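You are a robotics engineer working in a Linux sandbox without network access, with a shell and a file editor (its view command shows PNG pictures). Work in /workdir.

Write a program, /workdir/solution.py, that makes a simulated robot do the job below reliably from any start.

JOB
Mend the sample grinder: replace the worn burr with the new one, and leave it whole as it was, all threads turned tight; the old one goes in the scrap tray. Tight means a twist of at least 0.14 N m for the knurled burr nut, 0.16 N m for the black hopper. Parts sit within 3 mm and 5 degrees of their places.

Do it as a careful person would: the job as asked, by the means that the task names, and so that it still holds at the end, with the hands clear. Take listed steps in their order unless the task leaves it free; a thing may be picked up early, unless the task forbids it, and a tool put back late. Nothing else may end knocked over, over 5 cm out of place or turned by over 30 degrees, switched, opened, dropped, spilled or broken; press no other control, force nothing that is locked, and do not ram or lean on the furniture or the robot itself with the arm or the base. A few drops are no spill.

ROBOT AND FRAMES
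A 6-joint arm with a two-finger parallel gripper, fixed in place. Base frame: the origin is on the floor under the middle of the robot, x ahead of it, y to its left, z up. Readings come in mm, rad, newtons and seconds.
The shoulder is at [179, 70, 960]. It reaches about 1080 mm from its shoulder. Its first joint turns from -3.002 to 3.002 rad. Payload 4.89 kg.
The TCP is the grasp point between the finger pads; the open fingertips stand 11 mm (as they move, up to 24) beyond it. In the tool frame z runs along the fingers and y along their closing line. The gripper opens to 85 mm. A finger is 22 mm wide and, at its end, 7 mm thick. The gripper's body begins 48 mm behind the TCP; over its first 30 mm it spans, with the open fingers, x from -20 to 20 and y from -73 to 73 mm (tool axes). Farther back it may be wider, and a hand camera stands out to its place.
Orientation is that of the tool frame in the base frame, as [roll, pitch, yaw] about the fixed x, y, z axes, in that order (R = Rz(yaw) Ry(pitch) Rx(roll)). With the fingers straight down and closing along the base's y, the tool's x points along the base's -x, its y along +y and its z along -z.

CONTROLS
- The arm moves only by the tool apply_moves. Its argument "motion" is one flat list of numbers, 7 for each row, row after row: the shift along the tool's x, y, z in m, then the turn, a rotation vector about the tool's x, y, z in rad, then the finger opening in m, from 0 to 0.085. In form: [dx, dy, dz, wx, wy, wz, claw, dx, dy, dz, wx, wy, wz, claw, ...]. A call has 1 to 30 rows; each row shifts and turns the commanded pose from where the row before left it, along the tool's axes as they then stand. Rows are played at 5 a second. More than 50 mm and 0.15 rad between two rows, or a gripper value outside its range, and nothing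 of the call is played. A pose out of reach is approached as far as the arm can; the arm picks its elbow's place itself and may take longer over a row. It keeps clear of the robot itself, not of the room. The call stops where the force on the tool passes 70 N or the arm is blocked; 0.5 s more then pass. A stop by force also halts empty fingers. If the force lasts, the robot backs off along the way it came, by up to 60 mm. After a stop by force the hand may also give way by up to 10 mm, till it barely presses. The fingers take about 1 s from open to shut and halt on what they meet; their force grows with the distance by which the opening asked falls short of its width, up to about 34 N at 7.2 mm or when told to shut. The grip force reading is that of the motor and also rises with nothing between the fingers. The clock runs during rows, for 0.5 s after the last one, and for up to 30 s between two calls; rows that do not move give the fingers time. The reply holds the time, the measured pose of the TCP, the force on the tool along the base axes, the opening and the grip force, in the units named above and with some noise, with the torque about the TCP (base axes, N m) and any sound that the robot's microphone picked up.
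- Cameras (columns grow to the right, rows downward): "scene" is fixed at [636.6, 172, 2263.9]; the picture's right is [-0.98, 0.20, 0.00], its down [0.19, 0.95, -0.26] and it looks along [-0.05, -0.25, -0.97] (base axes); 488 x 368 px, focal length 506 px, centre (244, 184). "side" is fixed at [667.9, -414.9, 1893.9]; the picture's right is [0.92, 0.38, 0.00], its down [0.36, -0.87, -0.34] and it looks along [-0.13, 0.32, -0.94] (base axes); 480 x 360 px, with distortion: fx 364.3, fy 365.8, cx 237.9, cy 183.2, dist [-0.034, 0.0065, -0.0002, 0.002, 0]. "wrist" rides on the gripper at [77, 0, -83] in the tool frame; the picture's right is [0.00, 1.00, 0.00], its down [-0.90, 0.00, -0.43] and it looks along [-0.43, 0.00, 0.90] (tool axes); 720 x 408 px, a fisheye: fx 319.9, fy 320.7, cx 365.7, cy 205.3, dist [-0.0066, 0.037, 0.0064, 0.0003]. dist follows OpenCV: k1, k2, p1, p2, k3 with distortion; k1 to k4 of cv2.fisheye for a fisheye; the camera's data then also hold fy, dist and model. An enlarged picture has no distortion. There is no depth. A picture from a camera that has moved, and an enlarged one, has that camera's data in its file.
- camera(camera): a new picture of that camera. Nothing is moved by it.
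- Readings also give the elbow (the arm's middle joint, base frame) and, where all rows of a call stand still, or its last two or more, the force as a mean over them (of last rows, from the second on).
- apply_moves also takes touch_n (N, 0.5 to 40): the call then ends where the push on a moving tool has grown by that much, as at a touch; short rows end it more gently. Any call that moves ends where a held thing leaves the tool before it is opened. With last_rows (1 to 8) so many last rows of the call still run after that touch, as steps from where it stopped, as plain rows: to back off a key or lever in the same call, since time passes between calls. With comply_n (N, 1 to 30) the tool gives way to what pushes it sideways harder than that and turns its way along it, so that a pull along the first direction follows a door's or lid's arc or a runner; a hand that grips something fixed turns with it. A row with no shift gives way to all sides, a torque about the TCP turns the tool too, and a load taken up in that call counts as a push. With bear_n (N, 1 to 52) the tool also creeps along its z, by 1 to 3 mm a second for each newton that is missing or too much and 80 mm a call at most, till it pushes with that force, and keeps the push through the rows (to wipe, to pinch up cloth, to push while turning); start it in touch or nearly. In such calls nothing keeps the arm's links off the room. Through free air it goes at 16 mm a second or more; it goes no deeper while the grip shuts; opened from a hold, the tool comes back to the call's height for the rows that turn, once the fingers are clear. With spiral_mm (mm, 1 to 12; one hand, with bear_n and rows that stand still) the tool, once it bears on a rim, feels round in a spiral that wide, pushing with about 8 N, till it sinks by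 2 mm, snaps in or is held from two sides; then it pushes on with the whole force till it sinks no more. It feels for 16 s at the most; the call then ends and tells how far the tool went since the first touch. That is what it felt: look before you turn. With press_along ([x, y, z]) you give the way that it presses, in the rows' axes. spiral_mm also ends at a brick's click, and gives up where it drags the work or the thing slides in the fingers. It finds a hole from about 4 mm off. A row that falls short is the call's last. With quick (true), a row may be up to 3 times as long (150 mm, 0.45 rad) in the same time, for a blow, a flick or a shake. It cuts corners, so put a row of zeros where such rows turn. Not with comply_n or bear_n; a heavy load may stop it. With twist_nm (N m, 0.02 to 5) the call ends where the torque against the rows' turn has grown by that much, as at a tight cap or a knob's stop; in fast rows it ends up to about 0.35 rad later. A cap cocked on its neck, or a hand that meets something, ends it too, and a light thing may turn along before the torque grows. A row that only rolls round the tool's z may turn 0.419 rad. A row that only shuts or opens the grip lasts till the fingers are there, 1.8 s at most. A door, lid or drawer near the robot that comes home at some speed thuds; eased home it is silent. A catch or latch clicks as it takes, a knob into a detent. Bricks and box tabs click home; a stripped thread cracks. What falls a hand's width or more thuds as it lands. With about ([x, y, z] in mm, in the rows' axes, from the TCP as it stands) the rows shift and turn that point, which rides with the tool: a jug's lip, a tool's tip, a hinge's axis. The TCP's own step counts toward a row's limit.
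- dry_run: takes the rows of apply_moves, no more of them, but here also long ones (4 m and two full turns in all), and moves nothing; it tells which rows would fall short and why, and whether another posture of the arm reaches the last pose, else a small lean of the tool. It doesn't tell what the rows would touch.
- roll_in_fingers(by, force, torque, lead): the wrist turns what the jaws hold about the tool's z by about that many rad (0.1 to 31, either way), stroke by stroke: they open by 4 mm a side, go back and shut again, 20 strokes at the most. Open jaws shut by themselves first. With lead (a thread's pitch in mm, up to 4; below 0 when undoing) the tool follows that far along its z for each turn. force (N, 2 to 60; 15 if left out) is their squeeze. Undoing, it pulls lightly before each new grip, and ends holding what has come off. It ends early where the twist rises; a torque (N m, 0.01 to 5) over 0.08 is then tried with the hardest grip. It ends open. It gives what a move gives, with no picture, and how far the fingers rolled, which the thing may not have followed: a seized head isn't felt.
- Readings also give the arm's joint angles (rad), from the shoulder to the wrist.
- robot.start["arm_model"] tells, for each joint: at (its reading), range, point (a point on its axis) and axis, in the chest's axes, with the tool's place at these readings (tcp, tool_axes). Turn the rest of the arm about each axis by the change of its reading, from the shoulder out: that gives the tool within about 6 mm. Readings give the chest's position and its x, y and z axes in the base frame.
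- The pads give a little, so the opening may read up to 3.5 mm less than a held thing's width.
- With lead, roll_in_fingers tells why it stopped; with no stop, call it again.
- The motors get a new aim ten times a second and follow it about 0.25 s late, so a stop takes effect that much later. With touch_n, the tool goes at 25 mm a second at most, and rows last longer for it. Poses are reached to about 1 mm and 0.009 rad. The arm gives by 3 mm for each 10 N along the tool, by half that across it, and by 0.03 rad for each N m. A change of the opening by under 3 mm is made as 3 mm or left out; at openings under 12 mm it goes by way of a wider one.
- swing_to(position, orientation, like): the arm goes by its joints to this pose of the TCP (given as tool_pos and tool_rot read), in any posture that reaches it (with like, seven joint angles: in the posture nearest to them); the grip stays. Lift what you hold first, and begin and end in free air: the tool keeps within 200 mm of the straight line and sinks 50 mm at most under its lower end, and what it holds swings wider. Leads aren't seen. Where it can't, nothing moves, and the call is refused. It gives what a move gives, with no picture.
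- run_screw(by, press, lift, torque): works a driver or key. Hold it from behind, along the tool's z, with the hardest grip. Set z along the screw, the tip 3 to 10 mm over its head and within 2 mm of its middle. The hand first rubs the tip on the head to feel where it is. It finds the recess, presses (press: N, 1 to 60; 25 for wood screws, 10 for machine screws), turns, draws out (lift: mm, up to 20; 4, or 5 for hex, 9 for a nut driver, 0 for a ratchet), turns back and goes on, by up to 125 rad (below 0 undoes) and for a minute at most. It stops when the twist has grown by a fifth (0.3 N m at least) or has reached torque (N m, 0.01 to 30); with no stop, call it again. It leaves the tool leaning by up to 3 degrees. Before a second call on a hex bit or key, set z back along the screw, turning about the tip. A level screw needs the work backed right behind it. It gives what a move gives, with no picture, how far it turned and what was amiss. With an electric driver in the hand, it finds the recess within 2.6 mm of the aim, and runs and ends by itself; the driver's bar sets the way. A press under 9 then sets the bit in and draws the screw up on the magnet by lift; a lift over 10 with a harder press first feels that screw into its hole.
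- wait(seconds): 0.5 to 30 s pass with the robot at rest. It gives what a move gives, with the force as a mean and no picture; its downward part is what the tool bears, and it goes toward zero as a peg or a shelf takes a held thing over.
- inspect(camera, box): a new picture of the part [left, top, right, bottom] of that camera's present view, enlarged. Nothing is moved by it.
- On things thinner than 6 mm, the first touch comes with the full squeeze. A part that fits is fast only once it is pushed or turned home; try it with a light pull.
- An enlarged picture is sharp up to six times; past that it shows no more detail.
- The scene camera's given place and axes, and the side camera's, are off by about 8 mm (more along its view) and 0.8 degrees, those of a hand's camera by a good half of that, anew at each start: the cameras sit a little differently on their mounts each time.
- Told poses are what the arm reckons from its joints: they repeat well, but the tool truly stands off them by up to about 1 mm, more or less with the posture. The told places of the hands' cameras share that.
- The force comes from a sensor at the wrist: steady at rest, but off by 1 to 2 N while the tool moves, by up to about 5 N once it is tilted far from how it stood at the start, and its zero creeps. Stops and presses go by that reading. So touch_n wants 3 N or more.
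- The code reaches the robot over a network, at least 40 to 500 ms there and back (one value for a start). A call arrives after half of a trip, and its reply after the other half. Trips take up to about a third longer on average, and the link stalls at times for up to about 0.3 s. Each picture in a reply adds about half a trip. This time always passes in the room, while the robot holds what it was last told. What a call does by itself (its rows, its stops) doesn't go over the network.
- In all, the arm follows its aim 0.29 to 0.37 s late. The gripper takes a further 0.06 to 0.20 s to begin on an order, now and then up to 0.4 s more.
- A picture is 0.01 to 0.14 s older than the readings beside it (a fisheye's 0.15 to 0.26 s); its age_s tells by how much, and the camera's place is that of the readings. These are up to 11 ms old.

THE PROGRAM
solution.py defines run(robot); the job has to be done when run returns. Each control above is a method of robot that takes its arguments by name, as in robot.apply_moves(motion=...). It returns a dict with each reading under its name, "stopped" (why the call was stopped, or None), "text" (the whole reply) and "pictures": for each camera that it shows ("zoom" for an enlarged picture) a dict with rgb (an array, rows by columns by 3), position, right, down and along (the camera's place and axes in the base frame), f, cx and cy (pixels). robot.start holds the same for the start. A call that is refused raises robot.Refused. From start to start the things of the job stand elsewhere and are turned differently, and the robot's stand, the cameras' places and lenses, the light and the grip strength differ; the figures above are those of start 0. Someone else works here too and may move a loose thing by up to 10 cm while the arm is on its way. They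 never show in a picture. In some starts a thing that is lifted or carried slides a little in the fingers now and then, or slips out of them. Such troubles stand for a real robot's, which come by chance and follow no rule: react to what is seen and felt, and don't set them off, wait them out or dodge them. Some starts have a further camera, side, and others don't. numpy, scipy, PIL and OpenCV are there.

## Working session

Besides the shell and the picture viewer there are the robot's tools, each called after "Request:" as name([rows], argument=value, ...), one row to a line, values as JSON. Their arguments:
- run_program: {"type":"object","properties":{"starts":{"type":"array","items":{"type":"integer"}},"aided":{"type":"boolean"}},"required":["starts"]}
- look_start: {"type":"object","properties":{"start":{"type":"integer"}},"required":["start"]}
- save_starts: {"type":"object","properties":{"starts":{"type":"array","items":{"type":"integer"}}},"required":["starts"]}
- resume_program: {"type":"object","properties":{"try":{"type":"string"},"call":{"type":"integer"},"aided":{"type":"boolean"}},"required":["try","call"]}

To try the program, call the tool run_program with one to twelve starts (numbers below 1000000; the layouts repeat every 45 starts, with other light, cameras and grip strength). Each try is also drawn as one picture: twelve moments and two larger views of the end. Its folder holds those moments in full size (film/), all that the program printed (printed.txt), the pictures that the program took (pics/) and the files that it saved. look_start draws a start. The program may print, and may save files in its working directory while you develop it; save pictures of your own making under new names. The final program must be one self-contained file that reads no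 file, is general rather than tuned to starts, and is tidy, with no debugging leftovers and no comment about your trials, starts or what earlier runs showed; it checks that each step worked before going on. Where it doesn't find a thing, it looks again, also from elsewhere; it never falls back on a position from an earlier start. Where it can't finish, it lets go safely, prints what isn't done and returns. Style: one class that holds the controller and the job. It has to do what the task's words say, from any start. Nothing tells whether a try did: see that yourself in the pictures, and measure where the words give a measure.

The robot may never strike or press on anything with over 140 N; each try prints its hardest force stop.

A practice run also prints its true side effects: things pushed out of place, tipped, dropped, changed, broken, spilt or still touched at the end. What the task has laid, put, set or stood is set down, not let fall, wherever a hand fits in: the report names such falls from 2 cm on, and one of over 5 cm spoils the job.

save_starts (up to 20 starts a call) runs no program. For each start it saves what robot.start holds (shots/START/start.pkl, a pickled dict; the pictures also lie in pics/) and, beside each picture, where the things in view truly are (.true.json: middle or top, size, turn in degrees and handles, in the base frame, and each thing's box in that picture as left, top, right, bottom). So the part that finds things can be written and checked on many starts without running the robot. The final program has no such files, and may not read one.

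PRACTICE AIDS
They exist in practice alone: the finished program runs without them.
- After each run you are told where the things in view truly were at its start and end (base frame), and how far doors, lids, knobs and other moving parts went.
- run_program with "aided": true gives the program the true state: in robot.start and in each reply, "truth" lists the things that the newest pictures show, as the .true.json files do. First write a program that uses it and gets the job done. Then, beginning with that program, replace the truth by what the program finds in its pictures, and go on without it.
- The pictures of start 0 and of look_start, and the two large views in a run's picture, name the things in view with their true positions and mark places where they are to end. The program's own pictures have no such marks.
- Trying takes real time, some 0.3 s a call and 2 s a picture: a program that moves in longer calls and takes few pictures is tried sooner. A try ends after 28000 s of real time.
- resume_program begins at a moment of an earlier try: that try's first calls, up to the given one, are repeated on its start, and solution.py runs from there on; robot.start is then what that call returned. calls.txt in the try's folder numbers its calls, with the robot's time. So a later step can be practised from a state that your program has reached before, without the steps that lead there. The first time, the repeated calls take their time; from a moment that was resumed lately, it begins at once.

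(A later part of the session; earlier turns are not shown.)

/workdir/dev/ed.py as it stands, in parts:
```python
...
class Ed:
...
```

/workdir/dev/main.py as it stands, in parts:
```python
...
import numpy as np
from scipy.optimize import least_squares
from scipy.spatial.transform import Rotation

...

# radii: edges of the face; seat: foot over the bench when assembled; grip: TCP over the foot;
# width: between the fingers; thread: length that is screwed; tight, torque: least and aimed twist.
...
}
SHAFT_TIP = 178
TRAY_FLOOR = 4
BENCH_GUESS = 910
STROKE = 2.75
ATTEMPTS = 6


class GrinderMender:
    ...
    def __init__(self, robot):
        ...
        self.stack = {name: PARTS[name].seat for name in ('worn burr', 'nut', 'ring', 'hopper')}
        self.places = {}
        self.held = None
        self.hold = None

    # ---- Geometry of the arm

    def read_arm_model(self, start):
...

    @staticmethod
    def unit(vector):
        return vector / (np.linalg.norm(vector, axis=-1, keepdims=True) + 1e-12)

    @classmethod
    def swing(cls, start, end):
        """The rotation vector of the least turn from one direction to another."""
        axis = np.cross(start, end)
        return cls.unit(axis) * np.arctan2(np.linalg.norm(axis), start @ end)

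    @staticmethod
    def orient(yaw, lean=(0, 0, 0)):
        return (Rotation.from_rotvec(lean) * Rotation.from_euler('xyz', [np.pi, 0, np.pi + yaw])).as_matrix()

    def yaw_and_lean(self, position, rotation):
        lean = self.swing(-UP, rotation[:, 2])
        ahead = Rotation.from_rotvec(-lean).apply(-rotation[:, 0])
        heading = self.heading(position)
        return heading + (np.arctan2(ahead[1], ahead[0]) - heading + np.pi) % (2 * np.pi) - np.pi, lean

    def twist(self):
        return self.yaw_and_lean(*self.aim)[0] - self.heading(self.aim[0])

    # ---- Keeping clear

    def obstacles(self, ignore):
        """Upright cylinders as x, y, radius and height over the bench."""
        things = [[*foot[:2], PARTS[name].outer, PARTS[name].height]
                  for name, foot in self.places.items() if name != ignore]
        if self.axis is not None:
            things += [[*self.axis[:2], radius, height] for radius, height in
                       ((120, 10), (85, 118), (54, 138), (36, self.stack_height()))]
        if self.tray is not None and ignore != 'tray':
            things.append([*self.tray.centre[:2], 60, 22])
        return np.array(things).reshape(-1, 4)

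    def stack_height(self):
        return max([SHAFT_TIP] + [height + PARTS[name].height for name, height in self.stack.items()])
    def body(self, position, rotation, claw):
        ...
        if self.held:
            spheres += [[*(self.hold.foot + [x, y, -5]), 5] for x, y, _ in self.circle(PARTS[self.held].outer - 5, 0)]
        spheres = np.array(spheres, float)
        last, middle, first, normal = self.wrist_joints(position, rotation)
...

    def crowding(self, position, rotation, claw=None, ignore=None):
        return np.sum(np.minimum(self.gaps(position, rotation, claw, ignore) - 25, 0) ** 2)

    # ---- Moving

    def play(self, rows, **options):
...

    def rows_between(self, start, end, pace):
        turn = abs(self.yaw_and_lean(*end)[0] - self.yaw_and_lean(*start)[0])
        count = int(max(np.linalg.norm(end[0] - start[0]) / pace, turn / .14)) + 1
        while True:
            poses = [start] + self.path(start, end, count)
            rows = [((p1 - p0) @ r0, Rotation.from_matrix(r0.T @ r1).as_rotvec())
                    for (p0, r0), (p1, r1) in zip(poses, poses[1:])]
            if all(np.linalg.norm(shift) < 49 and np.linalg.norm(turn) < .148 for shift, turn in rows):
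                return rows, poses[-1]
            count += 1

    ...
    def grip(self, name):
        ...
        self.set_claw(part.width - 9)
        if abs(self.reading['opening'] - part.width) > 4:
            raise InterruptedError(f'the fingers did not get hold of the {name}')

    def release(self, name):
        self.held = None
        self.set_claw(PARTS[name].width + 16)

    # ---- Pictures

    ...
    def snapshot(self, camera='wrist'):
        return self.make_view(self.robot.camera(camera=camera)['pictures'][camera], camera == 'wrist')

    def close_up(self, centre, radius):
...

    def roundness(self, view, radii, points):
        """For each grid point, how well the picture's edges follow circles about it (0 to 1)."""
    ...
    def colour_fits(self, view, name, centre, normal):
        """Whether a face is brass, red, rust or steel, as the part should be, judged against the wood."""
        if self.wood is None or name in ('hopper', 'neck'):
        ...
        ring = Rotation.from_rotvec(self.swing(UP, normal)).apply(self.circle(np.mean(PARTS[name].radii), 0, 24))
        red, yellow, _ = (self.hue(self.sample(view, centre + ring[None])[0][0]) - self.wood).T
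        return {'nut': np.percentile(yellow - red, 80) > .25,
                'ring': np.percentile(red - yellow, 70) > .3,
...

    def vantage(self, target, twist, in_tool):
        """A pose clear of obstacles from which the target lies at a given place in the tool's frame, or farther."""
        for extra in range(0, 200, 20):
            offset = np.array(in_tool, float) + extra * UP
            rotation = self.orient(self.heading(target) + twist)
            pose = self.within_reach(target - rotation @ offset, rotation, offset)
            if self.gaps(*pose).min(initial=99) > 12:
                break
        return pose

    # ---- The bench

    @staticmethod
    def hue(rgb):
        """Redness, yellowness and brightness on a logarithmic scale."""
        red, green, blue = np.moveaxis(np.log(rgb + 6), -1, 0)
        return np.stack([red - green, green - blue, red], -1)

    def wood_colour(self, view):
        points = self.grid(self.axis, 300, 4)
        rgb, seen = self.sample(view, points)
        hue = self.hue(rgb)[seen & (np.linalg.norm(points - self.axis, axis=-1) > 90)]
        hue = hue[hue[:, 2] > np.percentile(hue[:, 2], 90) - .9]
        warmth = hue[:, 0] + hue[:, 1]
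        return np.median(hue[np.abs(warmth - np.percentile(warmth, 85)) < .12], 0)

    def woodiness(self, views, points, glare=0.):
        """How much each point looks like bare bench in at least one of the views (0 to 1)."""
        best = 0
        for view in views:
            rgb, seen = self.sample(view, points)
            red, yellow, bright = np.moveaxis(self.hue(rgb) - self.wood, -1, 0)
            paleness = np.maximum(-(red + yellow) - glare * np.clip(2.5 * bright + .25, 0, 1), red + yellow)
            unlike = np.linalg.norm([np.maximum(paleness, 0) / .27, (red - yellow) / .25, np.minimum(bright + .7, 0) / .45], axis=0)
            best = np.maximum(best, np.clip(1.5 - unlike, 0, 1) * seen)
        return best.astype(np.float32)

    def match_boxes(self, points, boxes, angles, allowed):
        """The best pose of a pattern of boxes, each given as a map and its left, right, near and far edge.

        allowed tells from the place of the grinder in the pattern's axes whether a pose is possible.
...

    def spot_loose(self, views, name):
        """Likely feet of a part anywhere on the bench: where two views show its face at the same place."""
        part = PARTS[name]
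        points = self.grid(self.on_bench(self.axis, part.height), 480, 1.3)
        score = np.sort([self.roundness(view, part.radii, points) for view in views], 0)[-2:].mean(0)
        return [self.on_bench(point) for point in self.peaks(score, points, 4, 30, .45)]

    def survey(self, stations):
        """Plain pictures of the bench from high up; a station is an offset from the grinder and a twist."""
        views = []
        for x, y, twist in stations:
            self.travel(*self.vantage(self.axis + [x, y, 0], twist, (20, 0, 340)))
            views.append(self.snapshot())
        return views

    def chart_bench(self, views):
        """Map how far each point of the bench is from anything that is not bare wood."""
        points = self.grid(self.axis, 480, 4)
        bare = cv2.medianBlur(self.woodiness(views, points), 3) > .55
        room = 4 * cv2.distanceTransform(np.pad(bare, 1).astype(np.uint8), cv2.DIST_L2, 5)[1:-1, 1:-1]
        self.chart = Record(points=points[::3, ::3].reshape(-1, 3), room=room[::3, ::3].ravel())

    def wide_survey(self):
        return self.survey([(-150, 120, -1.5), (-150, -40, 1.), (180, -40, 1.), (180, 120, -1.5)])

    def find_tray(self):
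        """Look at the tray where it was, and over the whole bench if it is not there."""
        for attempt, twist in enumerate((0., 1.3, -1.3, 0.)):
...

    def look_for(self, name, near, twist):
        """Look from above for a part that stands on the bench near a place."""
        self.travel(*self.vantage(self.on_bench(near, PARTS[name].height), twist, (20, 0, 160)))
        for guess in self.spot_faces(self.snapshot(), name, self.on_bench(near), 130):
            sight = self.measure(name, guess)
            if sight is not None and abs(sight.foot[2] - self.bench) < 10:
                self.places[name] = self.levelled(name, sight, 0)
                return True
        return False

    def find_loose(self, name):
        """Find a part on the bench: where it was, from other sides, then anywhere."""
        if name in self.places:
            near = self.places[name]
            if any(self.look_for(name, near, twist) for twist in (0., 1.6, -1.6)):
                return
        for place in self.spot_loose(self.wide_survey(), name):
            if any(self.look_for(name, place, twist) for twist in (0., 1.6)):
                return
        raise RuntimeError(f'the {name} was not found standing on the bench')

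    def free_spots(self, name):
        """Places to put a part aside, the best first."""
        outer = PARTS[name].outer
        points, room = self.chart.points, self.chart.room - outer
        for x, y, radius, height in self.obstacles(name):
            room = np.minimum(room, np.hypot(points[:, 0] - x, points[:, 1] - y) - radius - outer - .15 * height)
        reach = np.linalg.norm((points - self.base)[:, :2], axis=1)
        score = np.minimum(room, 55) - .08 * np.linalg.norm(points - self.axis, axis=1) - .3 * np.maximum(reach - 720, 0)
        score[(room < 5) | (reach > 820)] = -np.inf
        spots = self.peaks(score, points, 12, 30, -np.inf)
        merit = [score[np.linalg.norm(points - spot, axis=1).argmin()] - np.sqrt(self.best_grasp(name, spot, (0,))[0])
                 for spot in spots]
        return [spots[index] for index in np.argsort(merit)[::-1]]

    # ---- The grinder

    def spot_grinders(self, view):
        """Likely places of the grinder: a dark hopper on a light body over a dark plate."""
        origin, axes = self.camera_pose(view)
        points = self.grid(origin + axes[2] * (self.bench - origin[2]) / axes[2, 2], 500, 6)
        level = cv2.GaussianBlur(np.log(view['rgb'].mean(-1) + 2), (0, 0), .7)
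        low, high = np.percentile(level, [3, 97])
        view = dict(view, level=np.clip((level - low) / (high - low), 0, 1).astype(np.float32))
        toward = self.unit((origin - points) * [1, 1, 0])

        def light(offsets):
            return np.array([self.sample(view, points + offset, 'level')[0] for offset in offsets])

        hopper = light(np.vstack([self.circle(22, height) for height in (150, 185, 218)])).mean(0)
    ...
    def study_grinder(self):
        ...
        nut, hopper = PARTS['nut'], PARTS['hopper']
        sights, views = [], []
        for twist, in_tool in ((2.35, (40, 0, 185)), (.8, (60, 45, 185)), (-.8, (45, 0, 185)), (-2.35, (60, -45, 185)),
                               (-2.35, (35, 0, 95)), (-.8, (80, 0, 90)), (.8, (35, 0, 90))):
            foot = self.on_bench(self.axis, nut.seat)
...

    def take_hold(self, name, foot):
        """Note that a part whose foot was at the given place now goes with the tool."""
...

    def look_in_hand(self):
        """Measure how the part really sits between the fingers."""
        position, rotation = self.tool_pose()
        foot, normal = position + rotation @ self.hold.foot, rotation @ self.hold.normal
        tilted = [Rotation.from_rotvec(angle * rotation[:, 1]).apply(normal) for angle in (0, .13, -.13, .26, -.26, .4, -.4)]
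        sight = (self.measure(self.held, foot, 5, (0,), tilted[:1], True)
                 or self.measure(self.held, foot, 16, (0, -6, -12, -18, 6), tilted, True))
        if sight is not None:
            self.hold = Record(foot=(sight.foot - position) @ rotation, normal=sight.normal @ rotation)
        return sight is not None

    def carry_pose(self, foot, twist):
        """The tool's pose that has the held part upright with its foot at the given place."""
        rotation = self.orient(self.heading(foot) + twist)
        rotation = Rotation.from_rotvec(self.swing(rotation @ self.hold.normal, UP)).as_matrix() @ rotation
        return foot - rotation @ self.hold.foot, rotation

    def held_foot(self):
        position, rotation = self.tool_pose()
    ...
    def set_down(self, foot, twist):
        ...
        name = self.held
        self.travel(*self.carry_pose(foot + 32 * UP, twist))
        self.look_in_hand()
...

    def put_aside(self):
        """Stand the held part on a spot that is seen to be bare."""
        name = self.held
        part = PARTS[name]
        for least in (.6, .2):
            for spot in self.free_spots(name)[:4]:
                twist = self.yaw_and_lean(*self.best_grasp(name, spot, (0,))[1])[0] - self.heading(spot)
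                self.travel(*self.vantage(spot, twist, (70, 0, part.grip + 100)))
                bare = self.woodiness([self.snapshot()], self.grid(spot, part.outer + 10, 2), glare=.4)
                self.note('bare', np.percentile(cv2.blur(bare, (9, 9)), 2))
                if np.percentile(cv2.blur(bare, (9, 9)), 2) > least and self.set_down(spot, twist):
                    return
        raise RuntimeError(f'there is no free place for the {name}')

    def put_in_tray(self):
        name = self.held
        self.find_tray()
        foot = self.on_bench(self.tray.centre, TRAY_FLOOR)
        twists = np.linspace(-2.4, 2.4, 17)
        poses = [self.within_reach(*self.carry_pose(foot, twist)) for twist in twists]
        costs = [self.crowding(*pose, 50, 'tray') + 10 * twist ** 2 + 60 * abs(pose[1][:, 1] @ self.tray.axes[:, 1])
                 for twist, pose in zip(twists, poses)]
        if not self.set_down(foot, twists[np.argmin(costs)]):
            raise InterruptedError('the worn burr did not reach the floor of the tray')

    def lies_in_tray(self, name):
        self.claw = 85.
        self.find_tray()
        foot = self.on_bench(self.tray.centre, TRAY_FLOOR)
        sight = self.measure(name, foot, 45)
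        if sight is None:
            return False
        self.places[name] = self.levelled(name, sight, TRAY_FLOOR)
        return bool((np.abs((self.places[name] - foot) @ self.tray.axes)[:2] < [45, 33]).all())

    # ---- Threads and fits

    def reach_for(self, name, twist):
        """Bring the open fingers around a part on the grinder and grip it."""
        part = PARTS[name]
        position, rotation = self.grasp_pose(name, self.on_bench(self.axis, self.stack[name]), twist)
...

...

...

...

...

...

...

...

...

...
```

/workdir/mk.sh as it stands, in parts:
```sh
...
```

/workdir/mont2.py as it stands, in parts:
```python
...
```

```bash
cd /workdir && R=runs; for s in 0 1 2; do ls $R/014_start$s/pics | grep png | tail -4 | tr '\n' ' '; echo; done; python3 mont2.py m.png 2 640 $R/014_start0/pics/196_wrist.png $R/014_start1/pics/185_wrist.png $R/014_start2/pics/{084,086}_wrist.png $R/014_start1/pics/{120,170}_wrist.png; ls start0/pics pics | head -30
```

```text
184_zoom.png 186_zoom.png 195_scene.png 196_wrist.png 
173_zoom.png 175_zoom.png 184_scene.png 185_wrist.png 
184_zoom.png 186_zoom.png 195_scene.png 196_wrist.png 
pics:

start0/pics:
000_scene.json
000_scene.png
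000_side.json
000_side.png
000_wrist.json
000_wrist.png
```

View /workdir/m.png

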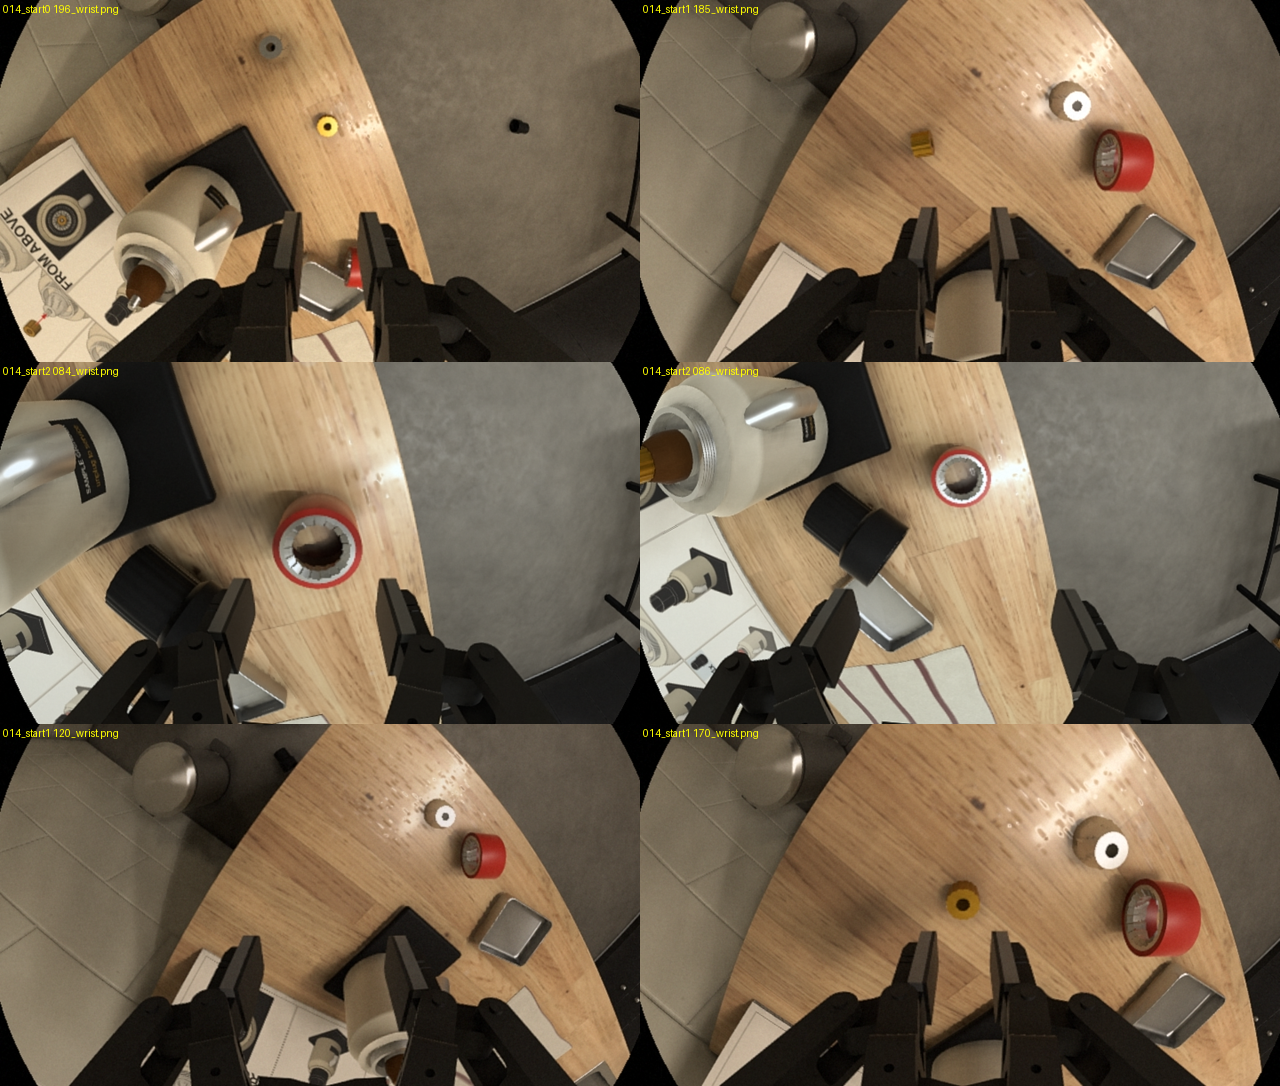

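```bash
cd /workdir && cp dev/main.py dev/main_v2.py && python3 - <<'E'
import pickle
m=pickle.load(open('runs/015_start14/meas.pkl','rb'))
print(m[-1]['truth']); print(m[12]['truth'])
E
cat dev/x2.py | head -50; cat dev/t6.py | head -30; ls runs | tr '\n' ' '; du -sh runs
```

```text
{'name': 'knurled burr nut', 'centre': [1025.0, 304.0, 10.0], 'size': [21.0, 20.0, 15.0], 'yaw': -118.0, 'tilt': 90, 'foot_top_z': [-4.0, 24.0]}
{'name': 'knurled burr nut', 'centre': [465.0, -275.0, 1084.0], 'size': [21.0, 20.0, 15.0], 'yaw': -178.0, 'tilt': 0, 'foot_top_z': [1077.0, 1092.0]}

def run(robot):
    spy=Spy(robot); d=Dbg(spy); T=spy.truth
    d.prepare()
    def tell(name,spot,h):
        spy.wait(seconds=2.5); d.snapshot('scene'); d.snapshot()
        t=T[NAMES[name]]; print('DROP',name,h,f1(np.array(t['centre'])-spot,0),t['tilt']); return t['tilt']<5 and t['centre'][2]>900
    for name in ('hopper','ring','nut'):
        d.fetch(name); spot=d.free_spots(name)[0]
        for h in (60,120,190):
            d.travel(*d.carry_pose(spot+h*UP,0.)); d.held=None; d.set_claw(PARTS[name].width+4)
            ok=tell(name,spot,h); d.places[name]=d.on_bench(np.array(T[NAMES[name]]['centre']))
            if not ok or h==190: break
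            try: d.pick(name)
            except Exception as e: print(e); d.clear_hand(); break
import sys,pickle,time,glob; sys.path.insert(0,'dev')
from main import *
np.set_printoptions(precision=2,suppress=True,linewidth=170)
def load(f):
    d=pickle.load(open(f,'rb')); s=int(f.split('start')[1].split('/')[0])
    g=GrinderMender(Record(start=pickle.load(open(f'shots/{s%45}/start.pkl','rb')))); g.mount=d['mount']; g.axis=d['axis']; g.bench=d['bench']
    V=[dict(v,rgb=v['rgb'].astype(np.float32),tone=np.sqrt(v['rgb'].astype(np.float32)+4)) for v in d['views']]
    g.wood=np.median([g.wood_colour(w) for w in V],0)
    return s,g,V,d['truth']
if __name__=='__main__':
    out=[]
    for f in sorted(glob.glob('runs/011_*/survey.pkl'))[:8:2]:
        s,g,V,T=load(f); P=g.grid(g.axis,520,4)[::-1]
        row=[]
        for v in (V[0],V[2],V[4],V[5]):
            rgb,seen=g.sample(v,P); row.append(rgb*seen[...,None])
        row.append(np.repeat(g.woodiness(V,P)[...,None],3,2)*255)
        out.append(np.hstack(row)); print(s,T['grinder leaflet']['centre']-g.axis)
    cv2.imwrite('/tmp/m.png',np.vstack(out)[...,::-1])
002_start0 003_start0 004_start0 005_start0 006_start0 007_start0 008_start0 009_start0 010_start1 010_start10 010_start12 010_start14 010_start17 010_start19 010_start3 010_start6 010_start8 010_start9 011_start0 011_start1 011_start12 011_start15 011_start2 011_start3 011_start5 011_start9 012_start0 012_start3 013_start0 013_start1 013_start11 013_start12 013_start15 013_start3 013_start4 013_start9 014_start0 014_start1 014_start2 014_start4 014_start6 014_start7 015_start1 015_start10 015_start12 015_start13 015_start14 015_start16 015_start2 015_start4 015_start5 015_start6 015_start7 015_start8 2.0G	runs
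```

```bash
cd /workdir && cat > dev/e20.py <<'E'
import sys; sys.path.insert(0,'dev')
from ed import Ed
e=Ed()
a=e.s.index('# radii: edges'); b=e.s.index('SHAFT_TIP')
e.s=e.s[:a]+'''# shape: heights and radii of the outside; radii: edges of the face; bore: inner radius of the underside;
# seat: foot over the bench when assembled; grip: TCP over the foot; width: between the fingers;
# thread: length that is screwed; tight, torque: least and aimed twist.
BURR = dict(shape=((0, 16.5), (9.5, 16.5), (24, 11.45)), height=24, outer=16.5, radii=(11.45, 4.35), bore=4.35,
            seat=143, grip=27.5, width=33, thread=0)
PARTS = {
    'hopper': Record(shape=((0, 35.5), (35, 35.5), (35, 28.6), (85, 28.6)), height=85, outer=35.5, radii=(28.6, 25.6),
                     bore=32, seat=136, grip=72, width=57.5, thread=4.5, pitch=2., tight=.16, torque=.25),
    'ring': Record(shape=((0, 26), (32, 26)), height=32, outer=26, radii=(26., 22.), bore=20,
                   seat=135, grip=34, width=52, thread=0),
    'nut': Record(shape=((0, 10.35), (15, 10.35)), height=15, outer=10.35, radii=(10.35, 4.2), bore=4.2,
                  seat=167, grip=26, width=20.4, thread=7.3, pitch=1.25, tight=.14, torque=.22),
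    'worn burr': Record(**BURR),
    'new burr': Record(**BURR),
    'neck': Record(height=11.7, radii=(31.5, 26.8), seat=135),
}
'''+e.s[b:]
e.rep('from scipy.optimize import least_squares\n','from scipy.ndimage import maximum_filter1d\nfrom scipy.optimize import least_squares\nfrom scipy.spatial import ConvexHull\n')
e.rep('''        self.places = {}
''','''        self.places = {}
        self.spots = {}
        self.first_views = []
        self.nut_normal = UP
        self.retries = 0
''')
e.rep('axis = np.cross(start, end)\n','axis = np.cross(start, end) + [1e-8, 0, 0]\n')
e.method('obstacles','''
    def obstacles(self, ignore):
        """Upright cylinders as x, y, radius and height over the bench."""
        things = [[*foot[:2], PARTS[name].outer, PARTS[name].height]
                  for name, foot in self.places.items() if name != ignore]
        if self.axis is not None:
            things += [[*self.axis[:2], radius, height] for radius, height in
                       ((120, 10), (85, 118), (54, 138), (36, self.stack_height()))]
        if self.tray is not None and ignore != 'tray':
            things.append([*self.tray.centre[:2], 60, 22])
        return np.array(things).reshape(-1, 4)
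''')
e.rep('''            spheres += [[*(self.hold.foot + [x, y, -5]), 5] for x, y, _ in self.circle(PARTS[self.held].outer - 5, 0)]
''','''            spheres += [[*point, 0] for point in self.hold.rims]
''')
e.method('gaps','''
    def gaps(self, position, rotation, claw=None, ignore=None, lift=0.):
        """The least distance of the robot from the bench and from each obstacle, for one lift or an array of them."""
        centres, radii = self.body(position, rotation, self.claw if claw is None else claw)
        heights = centres[:, 2] - self.bench + np.array(lift)[..., None]
        gaps = [heights] + [np.maximum(np.hypot(*(centres[:, :2] - [x, y]).T) - radius, heights - height)
                            for x, y, radius, height in self.obstacles(ignore)]
        if self.card is not None:
            along, behind, _ = ((centres - self.card.centre) @ self.card.axes).T
            slope = .94 * (np.abs(behind - 96) - 96 + .36 * heights)
            gaps += [np.maximum(np.maximum(slope, np.abs(along) - 225), heights - 267), WALL - behind + 0 * heights]
        return np.moveaxis((np.array(gaps) - radii).min(-1), 0, -1)
''')
e.method('crowding','''
    def crowding(self, position, rotation, claw=None, ignore=None):
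        bench, *others = self.gaps(position, rotation, claw, ignore)
        return np.sum(np.minimum(np.array(others) - 25, 0) ** 2) + 100 * min(bench + 2, 0) ** 2
''')
e.rep('TRAY_FLOOR = 4\n','TRAY_FLOOR = 4\nWALL = 180  # behind the front edge of the instruction card\n')
e.method('path','''
    def path(self, start, end, pace, extra=0):
        """Poses along a straight line, no farther apart than the pace."""
        (yaw0, lean0), (yaw1, lean1) = self.yaw_and_lean(*start), self.yaw_and_lean(*end)
        turn = np.hypot(yaw1 - yaw0, np.linalg.norm(lean1 - lean0))
        count = int(max(np.linalg.norm(end[0] - start[0]) / pace, turn / .135)) + 1 + extra
        return [self.within_reach(start[0] + share * (end[0] - start[0]),
                                  self.orient(yaw0 + share * (yaw1 - yaw0), lean0 + share * (lean1 - lean0)))
                for share in np.linspace(0, 1, count + 1)[1:]]
''')
e.method('rows_between','''
    def rows_between(self, start, end, pace):
        for extra in range(100):
            poses = [start] + self.path(start, end, pace, extra)
            rows = [((p1 - p0) @ r0, Rotation.from_matrix(r0.T @ r1).as_rotvec())
                    for (p0, r0), (p1, r1) in zip(poses, poses[1:])]
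            if all(np.linalg.norm(shift) < 49 and np.linalg.norm(turn) < .148 for shift, turn in rows):
                break
        return rows, poses[-1]
''')
e.method('travel','''
    def route(self, *corners):
        """A way from the present pose through others that goes over what is in the way. A load stays low."""
        poses = [self.aim]
        for corner in corners:
            poses += self.path(poses[-1], corner, 25. if self.held else 38.)
        margins = np.clip(np.minimum(self.gaps(*poses[0]), self.gaps(*poses[-1])) - 1, 3, 15)
        levels = self.bench + np.arange(450, 0, -5.)
        blocked = [(self.gaps(*pose, lift=levels - pose[0][2]) < margins).any(-1) for pose in poses]
        heights = maximum_filter1d([levels[np.r_[flags, True].argmax() - 1] if not flags[0] else levels[0]
                                    for flags in blocked], 3)
        route = [(np.r_[p[:2], height if self.held and 0 < index < len(poses) - 1 else max(height, p[2])], r)
                 for index, ((p, r), height) in enumerate(zip(poses, heights))]
        return route + poses[-1:]

    def risk(self, route):
        """How likely the load is to be lost on a route: the longer, higher and nearer to the bench's edge, the more."""
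        points = np.array([position for position, _ in [self.aim] + route])
        middles = (points[1:] + points[:-1]) / 2
        falls = middles[:, 2] - self.bench - PARTS[self.held].grip
        lengths = np.maximum(np.linalg.norm(np.diff(points, axis=0), axis=1), 25)
        return np.sum(lengths * (falls ** 2 + 600) * np.exp(-self.inland(middles) / 120))

    def travel(self, position, rotation):
        """Move to a pose and come to rest. A load takes the safest of several ways."""
        end = self.within_reach(position, rotation)
        route = self.route(end)
        if self.held and np.linalg.norm((end[0] - self.aim[0])[:2]) > 90:
            poses = self.path(self.aim, end, 50.)
            halfway = poses[len(poses) // 2]
            detours = [self.route((np.r_[point[:2], halfway[0][2]], halfway[1]), end)
                       for point in self.axis + self.circle(165, 0, 12) if np.hypot(*(point - self.base)[:2]) < 840]
            route = min([route] + detours, key=self.risk)
        self.glide(*route, pace=26. if self.held else 40., rest=2)
''')
e.rep('''        heights = maximum_filter1d([levels[np.r_[flags, True].argmax() - 1] if not flags[0] else levels[0]
                                    for flags in blocked], 3)
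''','''        heights = maximum_filter1d([levels[flags].max(initial=self.bench) + 5 for flags in blocked], 3)
''')
e.rep('''        if abs(self.reading['opening'] - part.width) > 4:
''','''        if not part.width - 4 < self.reading['opening'] < 2 * part.outer + 4:
''')
e.method('release','''
    def release(self, name):
        self.held = None
        self.set_claw(max(PARTS[name].width, self.reading['opening']) + 16)
''')
e.after('grid','''
    @classmethod
    def rims(cls, name, normal, count=8):
        """Circles round the outside of a part whose foot is at the origin."""
        circles = np.array([cls.circle(radius, height, count) for height, radius in PARTS[name].shape])
        return circles @ Rotation.from_rotvec(cls.swing(UP, normal)).as_matrix().T
'''.replace("    @classmethod\n    def rims","    @classmethod\n    def rims"))
e.method('roundness','''
    @staticmethod
    def edges(tone):
        """A picture's edges as complex numbers: their size is 0 to 1, their angle twice that of the edge."""
        tone = cv2.GaussianBlur(tone, (0, 0), 1.)
        dx, dy = (np.atleast_3d(cv2.Sobel(tone, -1, *order, scale=1 / 8)) for order in ((1, 0), (0, 1)))
        return ((dx + 1j * dy) ** 2).sum(-1) / ((dx ** 2 + dy ** 2).sum(-1) + .02)

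    def seen_edges(self, view, points):
        tone, seen = self.sample(view, points, 'tone')
        return self.edges(tone) * seen

    @staticmethod
    def agreement(edges, pattern):
        return sum(cv2.filter2D(share(edges).astype(np.float32), -1, share(pattern), borderType=cv2.BORDER_CONSTANT)
                   for share in (np.real, np.imag))

    def roundness(self, view, radii, points):
        """For each grid point, how well the picture's edges follow circles about it (0 to 1)."""
        step = np.linalg.norm(points[0, 1] - points[0, 0])
        x, y, _ = np.moveaxis(self.grid(0, max(radii) + 3 * step, step), -1, 0)
        bands = [np.exp(-.5 * ((np.hypot(x, y) - radius) / (.8 * step)) ** 2) for radius in radii]
        pattern = np.mean([band / band.sum() for band in bands], 0) * np.exp(2j * np.arctan2(y, x))
        return self.agreement(self.seen_edges(view, points), pattern)
''')
e.rep('''        red, yellow, _ = (self.hue(self.sample(view, centre + ring[None])[0][0]) - self.wood).T
''','''        rgb = self.sample(view, centre + ring[None])[0][0]
        if np.median(rgb[:, :2]) > 250:
            return True
        red, yellow, _ = (self.hue(rgb) - self.wood).T
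''')
e.rep('''"""Whether a face is brass, red, rust or steel, as the part should be, judged against the wood."""''','''"""Whether a face is brass, red, rust or steel as it should be, judged against the wood. Glare passes."""''')
e.method('vantage','''
    def vantage(self, target, twist, in_tool):
        """A pose clear of obstacles from which the target lies at a given place in the tool's frame, or farther."""
        for twist in sorted(np.r_[twist, np.linspace(-2.8, 2.8, 8)], key=lambda other: abs(other - twist)):
            rotation = self.orient(self.heading(target) + twist)
            for extra in range(0, 260, 20):
                offset = np.array(in_tool, float) + extra * UP
                pose = self.within_reach(target - rotation @ offset, rotation, offset)
                if self.gaps(*pose).min() > 12:
                    return pose
        raise InterruptedError('there is no clear place to look from')

    # ---- Toppled parts

    def sketch(self, name, normal, foot, origin, flatten, size):
        """The edges that a part shows to a camera, in a square about its middle."""
        part = PARTS[name]
        rims = foot + self.rims(name, normal, 24)
        patches = [np.vstack(pair) for pair in zip(rims, rims[1:])]
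        end, radii = -1, part.radii
        if (origin - rims.mean((0, 1))) @ normal < 0:
            patches, end, radii = patches[::-1], 0, (part.outer, part.bore)
        middle = rims[end].mean(0)
        if (origin - middle) @ (middle - rims.mean((0, 1))) > 0:
            patches += [middle + (rims[end] - middle) * radius / radii[0] for radius in radii]
        canvas = np.zeros((size, size), np.uint8)
        for index, patch in enumerate(patches):
            pixels = flatten(patch) - flatten(foot + part.height / 2 * normal) + size // 2
            cv2.fillConvexPoly(canvas, cv2.convexHull((8 * pixels).astype(np.int32)), 50 + 50 * (index % 2), cv2.LINE_AA, 3)
        return self.edges(canvas.astype(np.float32) / 50)

    def match_lie(self, views, name, near, search, floors):
        """The pose in which a part best explains the edges in several views; its lowest point is on one of the floors."""
        part = PARTS[name]
        step = np.hypot(part.height, 2 * part.outer) / 48
        points = self.grid(self.on_bench(near, np.mean(floors) + part.outer), search + 50 * step, step)
        cameras = [(self.camera_pose(view)[0], self.seen_edges(view, points)) for view in views]
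        normals = [np.array([x, y, z]) for tilt in np.linspace(0, np.pi, 13)
                   for x, y, z in self.circle(np.sin(tilt), np.cos(tilt), int(35.9 * np.sin(tilt)) + 1)]
        best = Record(score=-np.inf)
        for normal in normals:
            foot = self.on_bench(near, -self.rims(name, normal, 24)[..., 2].min())
            feet = np.vstack([self.grid(foot + floor * UP, search, step) for floor in floors]) - part.height / 2 * normal * [1, 1, 0]
            scores = []
            for origin, edges in cameras:
                def flatten(spots):
                    rays = spots - origin
                    return ((origin + rays * (points[0, 0, 2] - origin[2]) / rays[..., 2:] - points[0, 0]) / step)[..., :2]

                pattern = self.sketch(name, normal, feet.mean((0, 1)), origin, flatten, 81)
                score = self.agreement(edges, pattern) / np.sqrt(np.abs(pattern).sum() * 500)
                scores.append(cv2.remap(score, flatten(feet + part.height / 2 * normal).astype(np.float32), None, cv2.INTER_LINEAR))
            score = np.sort(scores, 0)[1:].mean(0)
            if score.max() > best.score:
                best = Record(score=score.max(), foot=feet[np.unravel_index(score.argmax(), score.shape)], normal=normal)
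        return best

    def examine(self, name, near, floors=range(0, 11, 2)):
        """Look from four sides at a place where a part may lie in any pose. Returns its foot and normal, or None."""
        part = PARTS[name]
        middle = self.on_bench(near, np.mean(floors) + part.outer)
        views = []
        for twist in sorted((-2.35, -.8, .8, 2.35), reverse=bool(self.twist() > 0)):
            self.travel(*self.vantage(middle, twist, (-60, 0, 100 + part.outer)))
            views.append(self.close_up(middle, 2 * part.outer + 45) or self.snapshot())
        lie = self.match_lie(views, name, near, 35, floors)
        lie = self.match_lie(views, name, lie.foot + part.height / 2 * lie.normal, 6, floors)
        self.note_lie(name, near, floors, views, lie)
        return lie if lie.score > .45 else None

    def note_lie(self, *a):
        pass

    def changes(self, name):
        """Places where the bench no longer looks as it did at first, other than those of the known things."""
        part = PARTS[name]
        points = self.grid(self.on_bench(self.axis, part.outer), 480, 3)
        differences = []
        for pose, before in self.first_views:
            self.travel(*pose)
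            (old, seen), (new, _) = (self.sample(view, points, 'tone') for view in (before, self.snapshot()))
            differences.append(cv2.GaussianBlur(np.linalg.norm(new - old, axis=-1) * seen, (0, 0), part.outer / 6))
        score = np.sort(differences, 0)[-3:-1].mean(0) * self.accessible(points)
        for other, foot in self.places.items():
            if other != name:
                score[np.linalg.norm((points - foot)[..., :2], axis=-1) < PARTS[other].outer + 10] = 0
        return [self.on_bench(point) for point in self.peaks(score, points, 4, 45, .6)]

    def cross_grasp(self, name, lie):
        """The grasp across a toppled part that keeps clear and lets the hand turn it most nearly upright."""
        part = PARTS[name]
        heights = lie.foot[2] + self.rims(name, lie.normal, 24)[..., 2]
        level = np.hypot(*lie.normal[:2])
        point = lie.foot + (part.height / 2 + max(part.height / 6, 11 - part.height / 2) * level * (part.thread > 0)) * lie.normal
        point[2] = max(heights.min() + 26, heights.max() - 13 - 17 * level) - 16
        options = []
        for twist in np.linspace(-2.95, 2.95, 40):
            for lean in [(0, 0), (0, .3), (0, -.3), (.25, 0), (-.25, 0), (.5, 0), (-.5, 0)]:
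                rotation = self.orient(self.heading(point) + twist) @ Rotation.from_rotvec([*lean, 0]).as_matrix()
                x, y, z = lie.normal @ rotation
                if abs(y) < .17:
                    pose = point - 16 * rotation[:, 2] + (3 * abs(lean[1]) + .6 * part.width * abs(lean[0])) * UP, rotation
                    tilt = np.arctan2(x, -z)
                    cost = 3000 * abs(tilt - np.clip(tilt, *LEANS)) + 20000 * y ** 2 + 600 * abs(lean[0]) + 300 * abs(lean[1])
                    options.append((cost + self.awkwardness(pose, 2 * part.outer + 14, name), pose))
        return min(options, key=lambda option: option[0])[1]

    def turn_over(self, name, lie):
        """Pick up a toppled part, turn it as far toward upright as the hand can lean, and let it settle on a free spot."""
        part = PARTS[name]
        spots = self.free_spots(name)
        position, rotation = self.cross_grasp(name, lie)
        self.claw = min(2 * part.outer + 14, 85)
        self.descend(name, position, rotation, 45)
        self.grip(name)
        x, _, z = lie.normal @ rotation
        normal = self.unit(np.array([x, 0, z]))
        self.take_hold(name, lie.foot + part.height / 2 * (lie.normal - rotation @ normal), rotation @ normal)
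        self.rise(25)
        lean = Rotation.from_rotvec([0, -np.clip(np.arctan2(x, -z), *LEANS), 0]).as_matrix()
        options = []
        for rank, spot in enumerate(spots):
            for twist in np.linspace(-2.4, 2.4, 17):
                rotation = self.orient(self.heading(spot) + twist) @ lean
                rims = self.hold.rims @ rotation.T
                pose = spot - np.r_[rims[:, :2].mean(0), rims[:, 2].min()], rotation
                options.append((self.awkwardness(pose, self.claw + 20, name) + 40 * rank, pose, spot))
        _, (position, rotation), spot = min(options, key=lambda option: option[0])
        self.travel(position + 22 * UP, rotation)
        if not self.feel(position - 10 * UP, rotation) or self.aim[0][2] > position[2] + 10:
            raise InterruptedError(f'the {name} could not be set down')
        self.release(name)
        self.places[name] = self.spots[name] = spot
        if name == 'nut':
            self.nut_normal = rotation @ normal
        self.glide((self.aim[0] - 20 * rotation[:, 2] + 10 * UP, rotation), pace=8.)
        self.rise(2 * part.outer + 25)
''')
e.rep('STROKE = 2.75\n','STROKE = 2.75\nLEANS = -.45, 1.2  # how far the hand can lean on the bench, with its camera below and above\n')
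# bench
e.method('spot_loose','''
    def spot_loose(self, views, name):
        """Likely feet of a part anywhere on the bench: where two views show its face at the same place."""
        part = PARTS[name]
        points = self.grid(self.on_bench(self.axis, part.height), 480, 1.3)
        score = np.sort([self.roundness(view, part.radii, points) for view in views], 0)[-2:].mean(0)
        return [self.on_bench(point) for point in self.peaks(score * self.accessible(points), points, 4, 30, .45)]

    def accessible(self, points):
        """Which points are within reach on the bench, and neither under the card nor behind it."""
        free = (np.linalg.norm((points - self.base)[..., :2], axis=-1) < 1000) & (self.inland(points) > -15)
        if self.card is not None:
            along, behind, _ = np.moveaxis((points - self.card.centre) @ self.card.axes, -1, 0)
            free &= behind < np.where(np.abs(along) < 215, 0, 70)
        return free

    def inland(self, points):
        """How far points are from the edge of the bench."""
        return -(points[..., :2] @ self.chart.edges[:, :2].T + self.chart.edges[:, 2]).max(-1)
''')
e.method('survey','''
    def survey(self, stations):
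        """Plain pictures of the bench from high up; a station is an offset from the grinder and a twist."""
        views = []
        for x, y, twist in stations:
            self.travel(*self.vantage(self.axis + [x, y, 0], twist, (20, 0, 340)))
            views.append(self.snapshot())
        return views
''')
e.rep('''        return self.make_view(self.robot.camera(camera=camera)['pictures'][camera], camera == 'wrist')
''','''        return dict(self.make_view(self.robot.camera(camera=camera)['pictures'][camera], camera == 'wrist'), pose=self.aim)
''')
e.rep('''        for pose, before in self.first_views:
            self.travel(*pose)
''','''        for before in self.first_views:
            self.travel(*before['pose'])
''')
e.method('chart_bench','''
    def chart_bench(self, views):
        """Map the bench's edges, and how far each point is from anything that is not bare wood."""
        points = self.grid(self.axis, 480, 4)
        bare = cv2.medianBlur(self.woodiness(views, points), 3) > .55
        room = 4 * cv2.distanceTransform(np.pad(bare, 1).astype(np.uint8), cv2.DIST_L2, 5)[1:-1, 1:-1]
        corners = [points[room > 20][:, None] + self.circle(20, 0), self.axis + self.circle(60, 0)]
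        if self.card is not None:
            corners.append(self.card.centre + [[-200, 400, 0], [200, 400, 0]] @ self.card.axes.T)
        outline = ConvexHull(np.vstack([group.reshape(-1, 3) for group in corners])[:, :2])
        self.chart = Record(points=points[::3, ::3].reshape(-1, 3), room=room[::3, ::3].ravel(), edges=outline.equations)
''')
e.method('look_for','''
    def look_for(self, name, near, twist):
        """Look from above for a part that stands on the bench near a place. Returns its foot and normal, or None."""
        self.travel(*self.vantage(self.on_bench(near, PARTS[name].height), twist, (20, 0, 160)))
        for guess in self.spot_faces(self.snapshot(), name, self.on_bench(near), 130):
            sight = self.measure(name, guess) if self.accessible(guess) else None
            if sight is not None and -8 < sight.foot[2] - self.bench < 13:
                return Record(foot=self.standing(name, sight), normal=UP)
        return None

    def standing(self, name, sight):
        """A measured part's foot: on the bench, unless it is clearly on top of something."""
        height = sight.foot[2] - self.bench
        return self.levelled(name, sight, height if height > 5 else 0)

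    def locate(self, name):
        """A loose part's foot and normal: sought where it was, where the bench has changed, then anywhere."""
        def places():
            if name in self.places:
                yield self.places[name]
            yield from self.changes(name)
            yield from self.spot_loose(self.wide_survey(), name)

        for place in places():
            lie = self.look_for(name, place, 0.) or self.examine(name, place)
            if lie is not None:
                if name == 'nut' and lie.normal @ self.nut_normal < 0:
                    lie = Record(foot=lie.foot + PARTS[name].height * lie.normal, normal=-lie.normal)
                self.places[name] = np.r_[(lie.foot + PARTS[name].height / 2 * lie.normal)[:2], lie.foot[2]]
                return lie
        raise RuntimeError(f'the {name} was not found on the bench')
''')
e.method('find_loose','''
    def find_loose(self, name):
        """Find a part on the bench, and stand it up if it has toppled."""
        for _ in range(6):
            self.claw = 85.
            lie = self.locate(name)
            if lie.normal[2] > .95:
                return
            self.turn_over(name, lie)
        raise InterruptedError(f'the {name} does not stand up')
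''')
e.method('free_spots','''
    def free_spots(self, name):
        """Places to put a part aside, the best first: roomy, near the grinder and far from the bench's edges."""
        outer = PARTS[name].outer
        points, room = self.chart.points, self.chart.room - outer
        for x, y, radius, height in self.obstacles(name):
            room = np.minimum(room, np.hypot(points[:, 0] - x, points[:, 1] - y) - radius - outer - .15 * height)
        reach = np.linalg.norm((points - self.base)[:, :2], axis=1)
        score = (np.minimum(room, 40) - .15 * np.linalg.norm(points - self.axis, axis=1)
                 + .3 * np.minimum(self.inland(points), 260) - .3 * np.maximum(reach - 740, 0))
        score[(room < 5) | (reach > 820) | ~self.accessible(points)] = -np.inf
        spots = self.peaks(score, points, 14, 30, -np.inf)
        merit = [score[np.linalg.norm(points - spot, axis=1).argmin()] - np.sqrt(self.best_grasp(name, spot, 0., (0,))[0])
                 for spot in spots]
        return [spots[index] for index in np.argsort(merit)[::-1]]

    def find_spot(self, name):
        """Reserve for a part a spot that is seen to be bare."""
        for least in (.6, .2):
            for spot in self.free_spots(name)[:4]:
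                self.travel(*self.vantage(spot, 0., (70, 0, 170)))
                bare = self.woodiness([self.snapshot()], self.grid(spot, PARTS[name].outer + 10, 2), glare=.4)
                self.note('bare', np.percentile(cv2.blur(bare, (9, 9)), 2))
                if np.percentile(cv2.blur(bare, (9, 9)), 2) > least:
                    self.spots[name] = spot
                    return
        raise RuntimeError(f'there is no free place for the {name}')
''')
e.rep('''        sights, views = [], []
''','''        sights, views = [], []
        self.claw = 85.
''')
e.method('best_grasp','''
    def awkwardness(self, pose, claw, ignore):
        """The cost of a pose that comes near to the things around or lies beyond the arm's reach."""
        return self.crowding(*pose, claw, ignore) + 40000 * np.linalg.norm(self.within_reach(*pose)[1] - pose[1])

    def best_grasp(self, name, foot, handy, leans=(0, .08, -.08, .16, -.16, .3, -.3), ignore=None):
        """The cost and the pose of the grasp that keeps best clear of the things around, with a twist near a handy one."""
        options = []
        for twist in np.linspace(-2.8, 2.8, 15):
            for lean in leans:
                pose = self.grasp_pose(name, foot, twist, lean)
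                cost = self.awkwardness(pose, PARTS[name].width + 16, ignore or name)
                options.append((cost + 15 * (twist - handy) ** 2 + 3000 * abs(lean), pose))
        return min(options, key=lambda option: option[0])
''')
e.method('take_hold','''
    def take_hold(self, name, foot, normal=UP):
        """Note that a part in the given pose now goes with the tool."""
        position, rotation = self.tool_pose()
        rims = foot + self.rims(name, normal).reshape(-1, 3)
        self.held, self.hold = name, Record(foot=(foot - position) @ rotation, normal=normal @ rotation,
                                            rims=(rims - position) @ rotation)
        self.places.pop(name, None)
        self.stack.pop(name, None)
''')
e.method('look_in_hand','''
    def look_in_hand(self):
        """Measure how the part really sits between the fingers. Returns whether it was seen."""
        position, rotation = self.tool_pose()
        foot, normal = position + rotation @ self.hold.foot, rotation @ self.hold.normal
        sight = self.measure(self.held, foot, 5, (0,), [normal], True)
        if sight is not None:
            # The distance is the least certain part of a sight, and a part does not slide upward.
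            ray = sight.centre - sight.origin
            sight.foot = sight.foot + ray / ray[2] * .6 * np.clip(foot[2] - sight.foot[2], -4, 1.5)
        else:
            tilted = [Rotation.from_rotvec(angle * rotation[:, 1]).apply(normal) for angle in (0, .13, -.13, .26, -.26, .4, -.4)]
            sight = self.measure(self.held, foot, 16, (0, -6, -12, -18, 6), tilted, True)
            sight = sight and self.measure(self.held, sight.foot, 5, (0, 3, -3), [sight.normal, normal], True)
        if sight is not None:
            self.take_hold(self.held, sight.foot, sight.normal)
        return sight is not None
''')
e.method('pick','''
    def descend(self, name, position, rotation, distance):
        """Bring the open fingers to a grasp, feeling their way along the last stretch."""
        while self.gaps(position - distance * rotation[:, 2], rotation, ignore=name).min() < 3 and distance < 220:
            distance += 20
        self.travel(position - distance * rotation[:, 2], rotation)
        if self.feel(position, rotation, 5.) and np.linalg.norm(self.aim[0] - position) > 4:
            raise InterruptedError(f'the fingers met something on their way to the {name}')

    def pick(self, name):
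        """Pick up a part from the bench."""
        part = PARTS[name]
        self.find_loose(name)
        foot = self.places[name]
        position, rotation = self.best_grasp(name, foot, (.8, -.8, 2., -2.)[self.retries % 4])[1]
        self.claw = min(part.width + 20, 85)
        distance = part.height - part.grip + 38
        self.travel(position - distance * rotation[:, 2], rotation)
        sight = self.measure(name, foot, 12)
        if sight is None:
            raise InterruptedError(f'the {name} is no longer where it was')
        self.places[name] = self.standing(name, sight)
        self.spots.setdefault(name, self.places[name])
        self.descend(name, position + self.places[name] - foot, rotation, distance)
        self.grip(name)
        self.take_hold(name, self.places[name])
        self.rise(20)
''')
e.rep('self.travel(*self.carry_pose(foot + 32 * UP, twist))','self.travel(*self.carry_pose(foot + 24 * UP, twist))')
e.method('put_aside','''
    def put_aside(self):
        """Stand the held part on its spot, or on another if that is taken."""
        name = self.held
        for _ in range(3):
            spot = self.spots[name]
            pose = self.best_grasp(name, spot, self.twist(), (0,))[1]
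            if self.set_down(spot, self.yaw_and_lean(*pose)[0] - self.heading(spot)):
                return
            self.chart.room[np.linalg.norm(self.chart.points - spot, axis=1) < 50] = 0
            self.find_spot(name)
        raise RuntimeError(f'the {name} cannot be set down')
''')
e.method('put_in_tray','''
    def put_in_tray(self):
        foot = self.on_bench(self.tray.centre, TRAY_FLOOR)
        twists = np.linspace(-2.4, 2.4, 17)
        poses = [self.within_reach(*self.carry_pose(foot, twist)) for twist in twists]
        costs = [self.crowding(*pose, 50, 'tray') + 15 * (twist - self.twist()) ** 2
                 + 60 * abs(pose[1][:, 1] @ self.tray.axes[:, 1]) for twist, pose in zip(twists, poses)]
        if not self.set_down(foot, twists[np.argmin(costs)]):
            raise InterruptedError('the worn burr did not reach the floor of the tray')
''')
e.method('lies_in_tray','''
    def lies_in_tray(self, name):
        self.claw = 85.
        self.find_tray()
        floor = self.on_bench(self.tray.centre, TRAY_FLOOR)
        sight = self.measure(name, floor, 45)
        lie = Record(foot=self.levelled(name, sight, TRAY_FLOOR), normal=UP) if sight else self.examine(name, floor)
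        if lie is None:
            return False
        middle = lie.foot + PARTS[name].height / 2 * lie.normal
        self.places[name] = self.on_bench(middle, TRAY_FLOOR)
        return bool((np.abs((middle - floor) @ self.tray.axes) < [45, 33, 20]).all())
''')
e.method('reach_for','''
    def reach_for(self, name, twist):
        """Bring the open fingers around a part on the grinder and grip it."""
        part = PARTS[name]
        position, rotation = self.grasp_pose(name, self.on_bench(self.axis, self.stack[name]), twist)
        self.claw = part.width + 18
        self.travel(self.on_bench(position, self.stack_height() + 34), rotation)
        if self.feel(position, rotation, 5.) and self.aim[0][2] > position[2] + 3:
            raise InterruptedError(f'the fingers met something on their way to the {name}')
        self.grip(name)
''')
e.method('insert','''
    def insert(self, name, twist):
        """Lower the held part over the shaft until it rests on its seat or on the start of its thread."""
        part = PARTS[name]
        position, rotation = self.carry_pose(self.on_bench(self.axis, part.seat - 4), twist)
        self.glide(self.carry_pose(self.on_bench(self.axis, self.stack_height() + 4), twist), pace=5., rest=1)
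        searches = 0
        for _ in range(14):
            before = self.held_foot()[2]
            self.feel(position, rotation)
            if self.held_foot()[2] < self.bench + part.seat + part.thread + 1.8:
                return
            if before - self.held_foot()[2] < .7:
                searches += 1
                if searches > 2:
                    break
                self.play(self.pause(4), bear_n=8, spiral_mm=2 * searches + 1)
                self.aim = self.tool_pose()[0], self.aim[1]
            position = np.r_[(self.tool_pose()[0] + .12 * np.array(self.reading['contact_force']))[:2], position[2]]
        raise InterruptedError(f'the {name} does not go on')
''')
e.method('prepare','''
    def prepare(self):
        """Find the grinder, the tray, the new burr and room to put parts aside."""
        self.find_grinder()
        views = self.study_grinder()
        self.claw = 85.
        views += self.survey([(170, 60, 0.), (-130, 90, 0.)])
        self.first_views = views
        self.wood = np.median([self.wood_colour(view) for view in views], 0)
        self.card = self.spot_card(views) or self.spot_card(views + self.wide_survey())
        self.tray = self.spot_tray(views, self.axis, 420)
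        self.chart_bench(views)
        if self.tray is None:
            self.find_tray()
        for place in self.spot_loose(views, 'new burr'):
            lie = self.look_for('new burr', place, 0.)
            if lie is not None:
                self.places['new burr'] = lie.foot
                return
        self.find_loose('new burr')
''')
e.rep("self.rise(max(self.bench + self.stack_height() + 10 - self.held_foot()[2], 5), 8)","self.rise(max(self.bench + self.stack_height() + 12 - self.held_foot()[2], 3), 10)")
e.method('fetch','''
    def fetch(self, name):
        """Get a part into the hand from wherever it is."""
        if name in self.places and np.linalg.norm((self.places[name] - self.axis)[:2]) < 70:
            self.claw = 85.
            height, _ = self.look_on_grinder(name)
            if height is not None:
                self.stack[name] = height
                del self.places[name]
            else:
                lie = self.examine(name, self.axis, range(132, 183, 3))
                if lie is not None:
                    self.turn_over(name, lie)
        if name in self.stack:
            self.lift_off(name)
        elif self.held != name:
            self.pick(name)
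''')
e.method('remove','''
    def remove(self, name):
        if name not in self.spots:
            self.find_spot(name)
        self.fetch(name)
        self.put_aside()

    def discard(self, name):
        if name in self.places and self.lies_in_tray(name):
            return
        self.find_tray()
        self.fetch(name)
        self.put_in_tray()
        if not self.lies_in_tray(name):
            raise InterruptedError(f'the {name} was not seen in the tray')
''')
e.rep('''        twist = STROKE if part.thread else 0.
        self.fetch(name)
        self.look_at_grinder(twist)
        if not (self.look_in_hand() and self.held_within(9, .3)):
            self.put_aside()
            raise InterruptedError(f'the {name} sat badly in the fingers')
        self.insert(name, twist)
''','''        if self.held or not self.retries:
            self.look_at_grinder()
        self.fetch(name)
        twist = max(self.twist(), 0.) if part.thread else self.twist()
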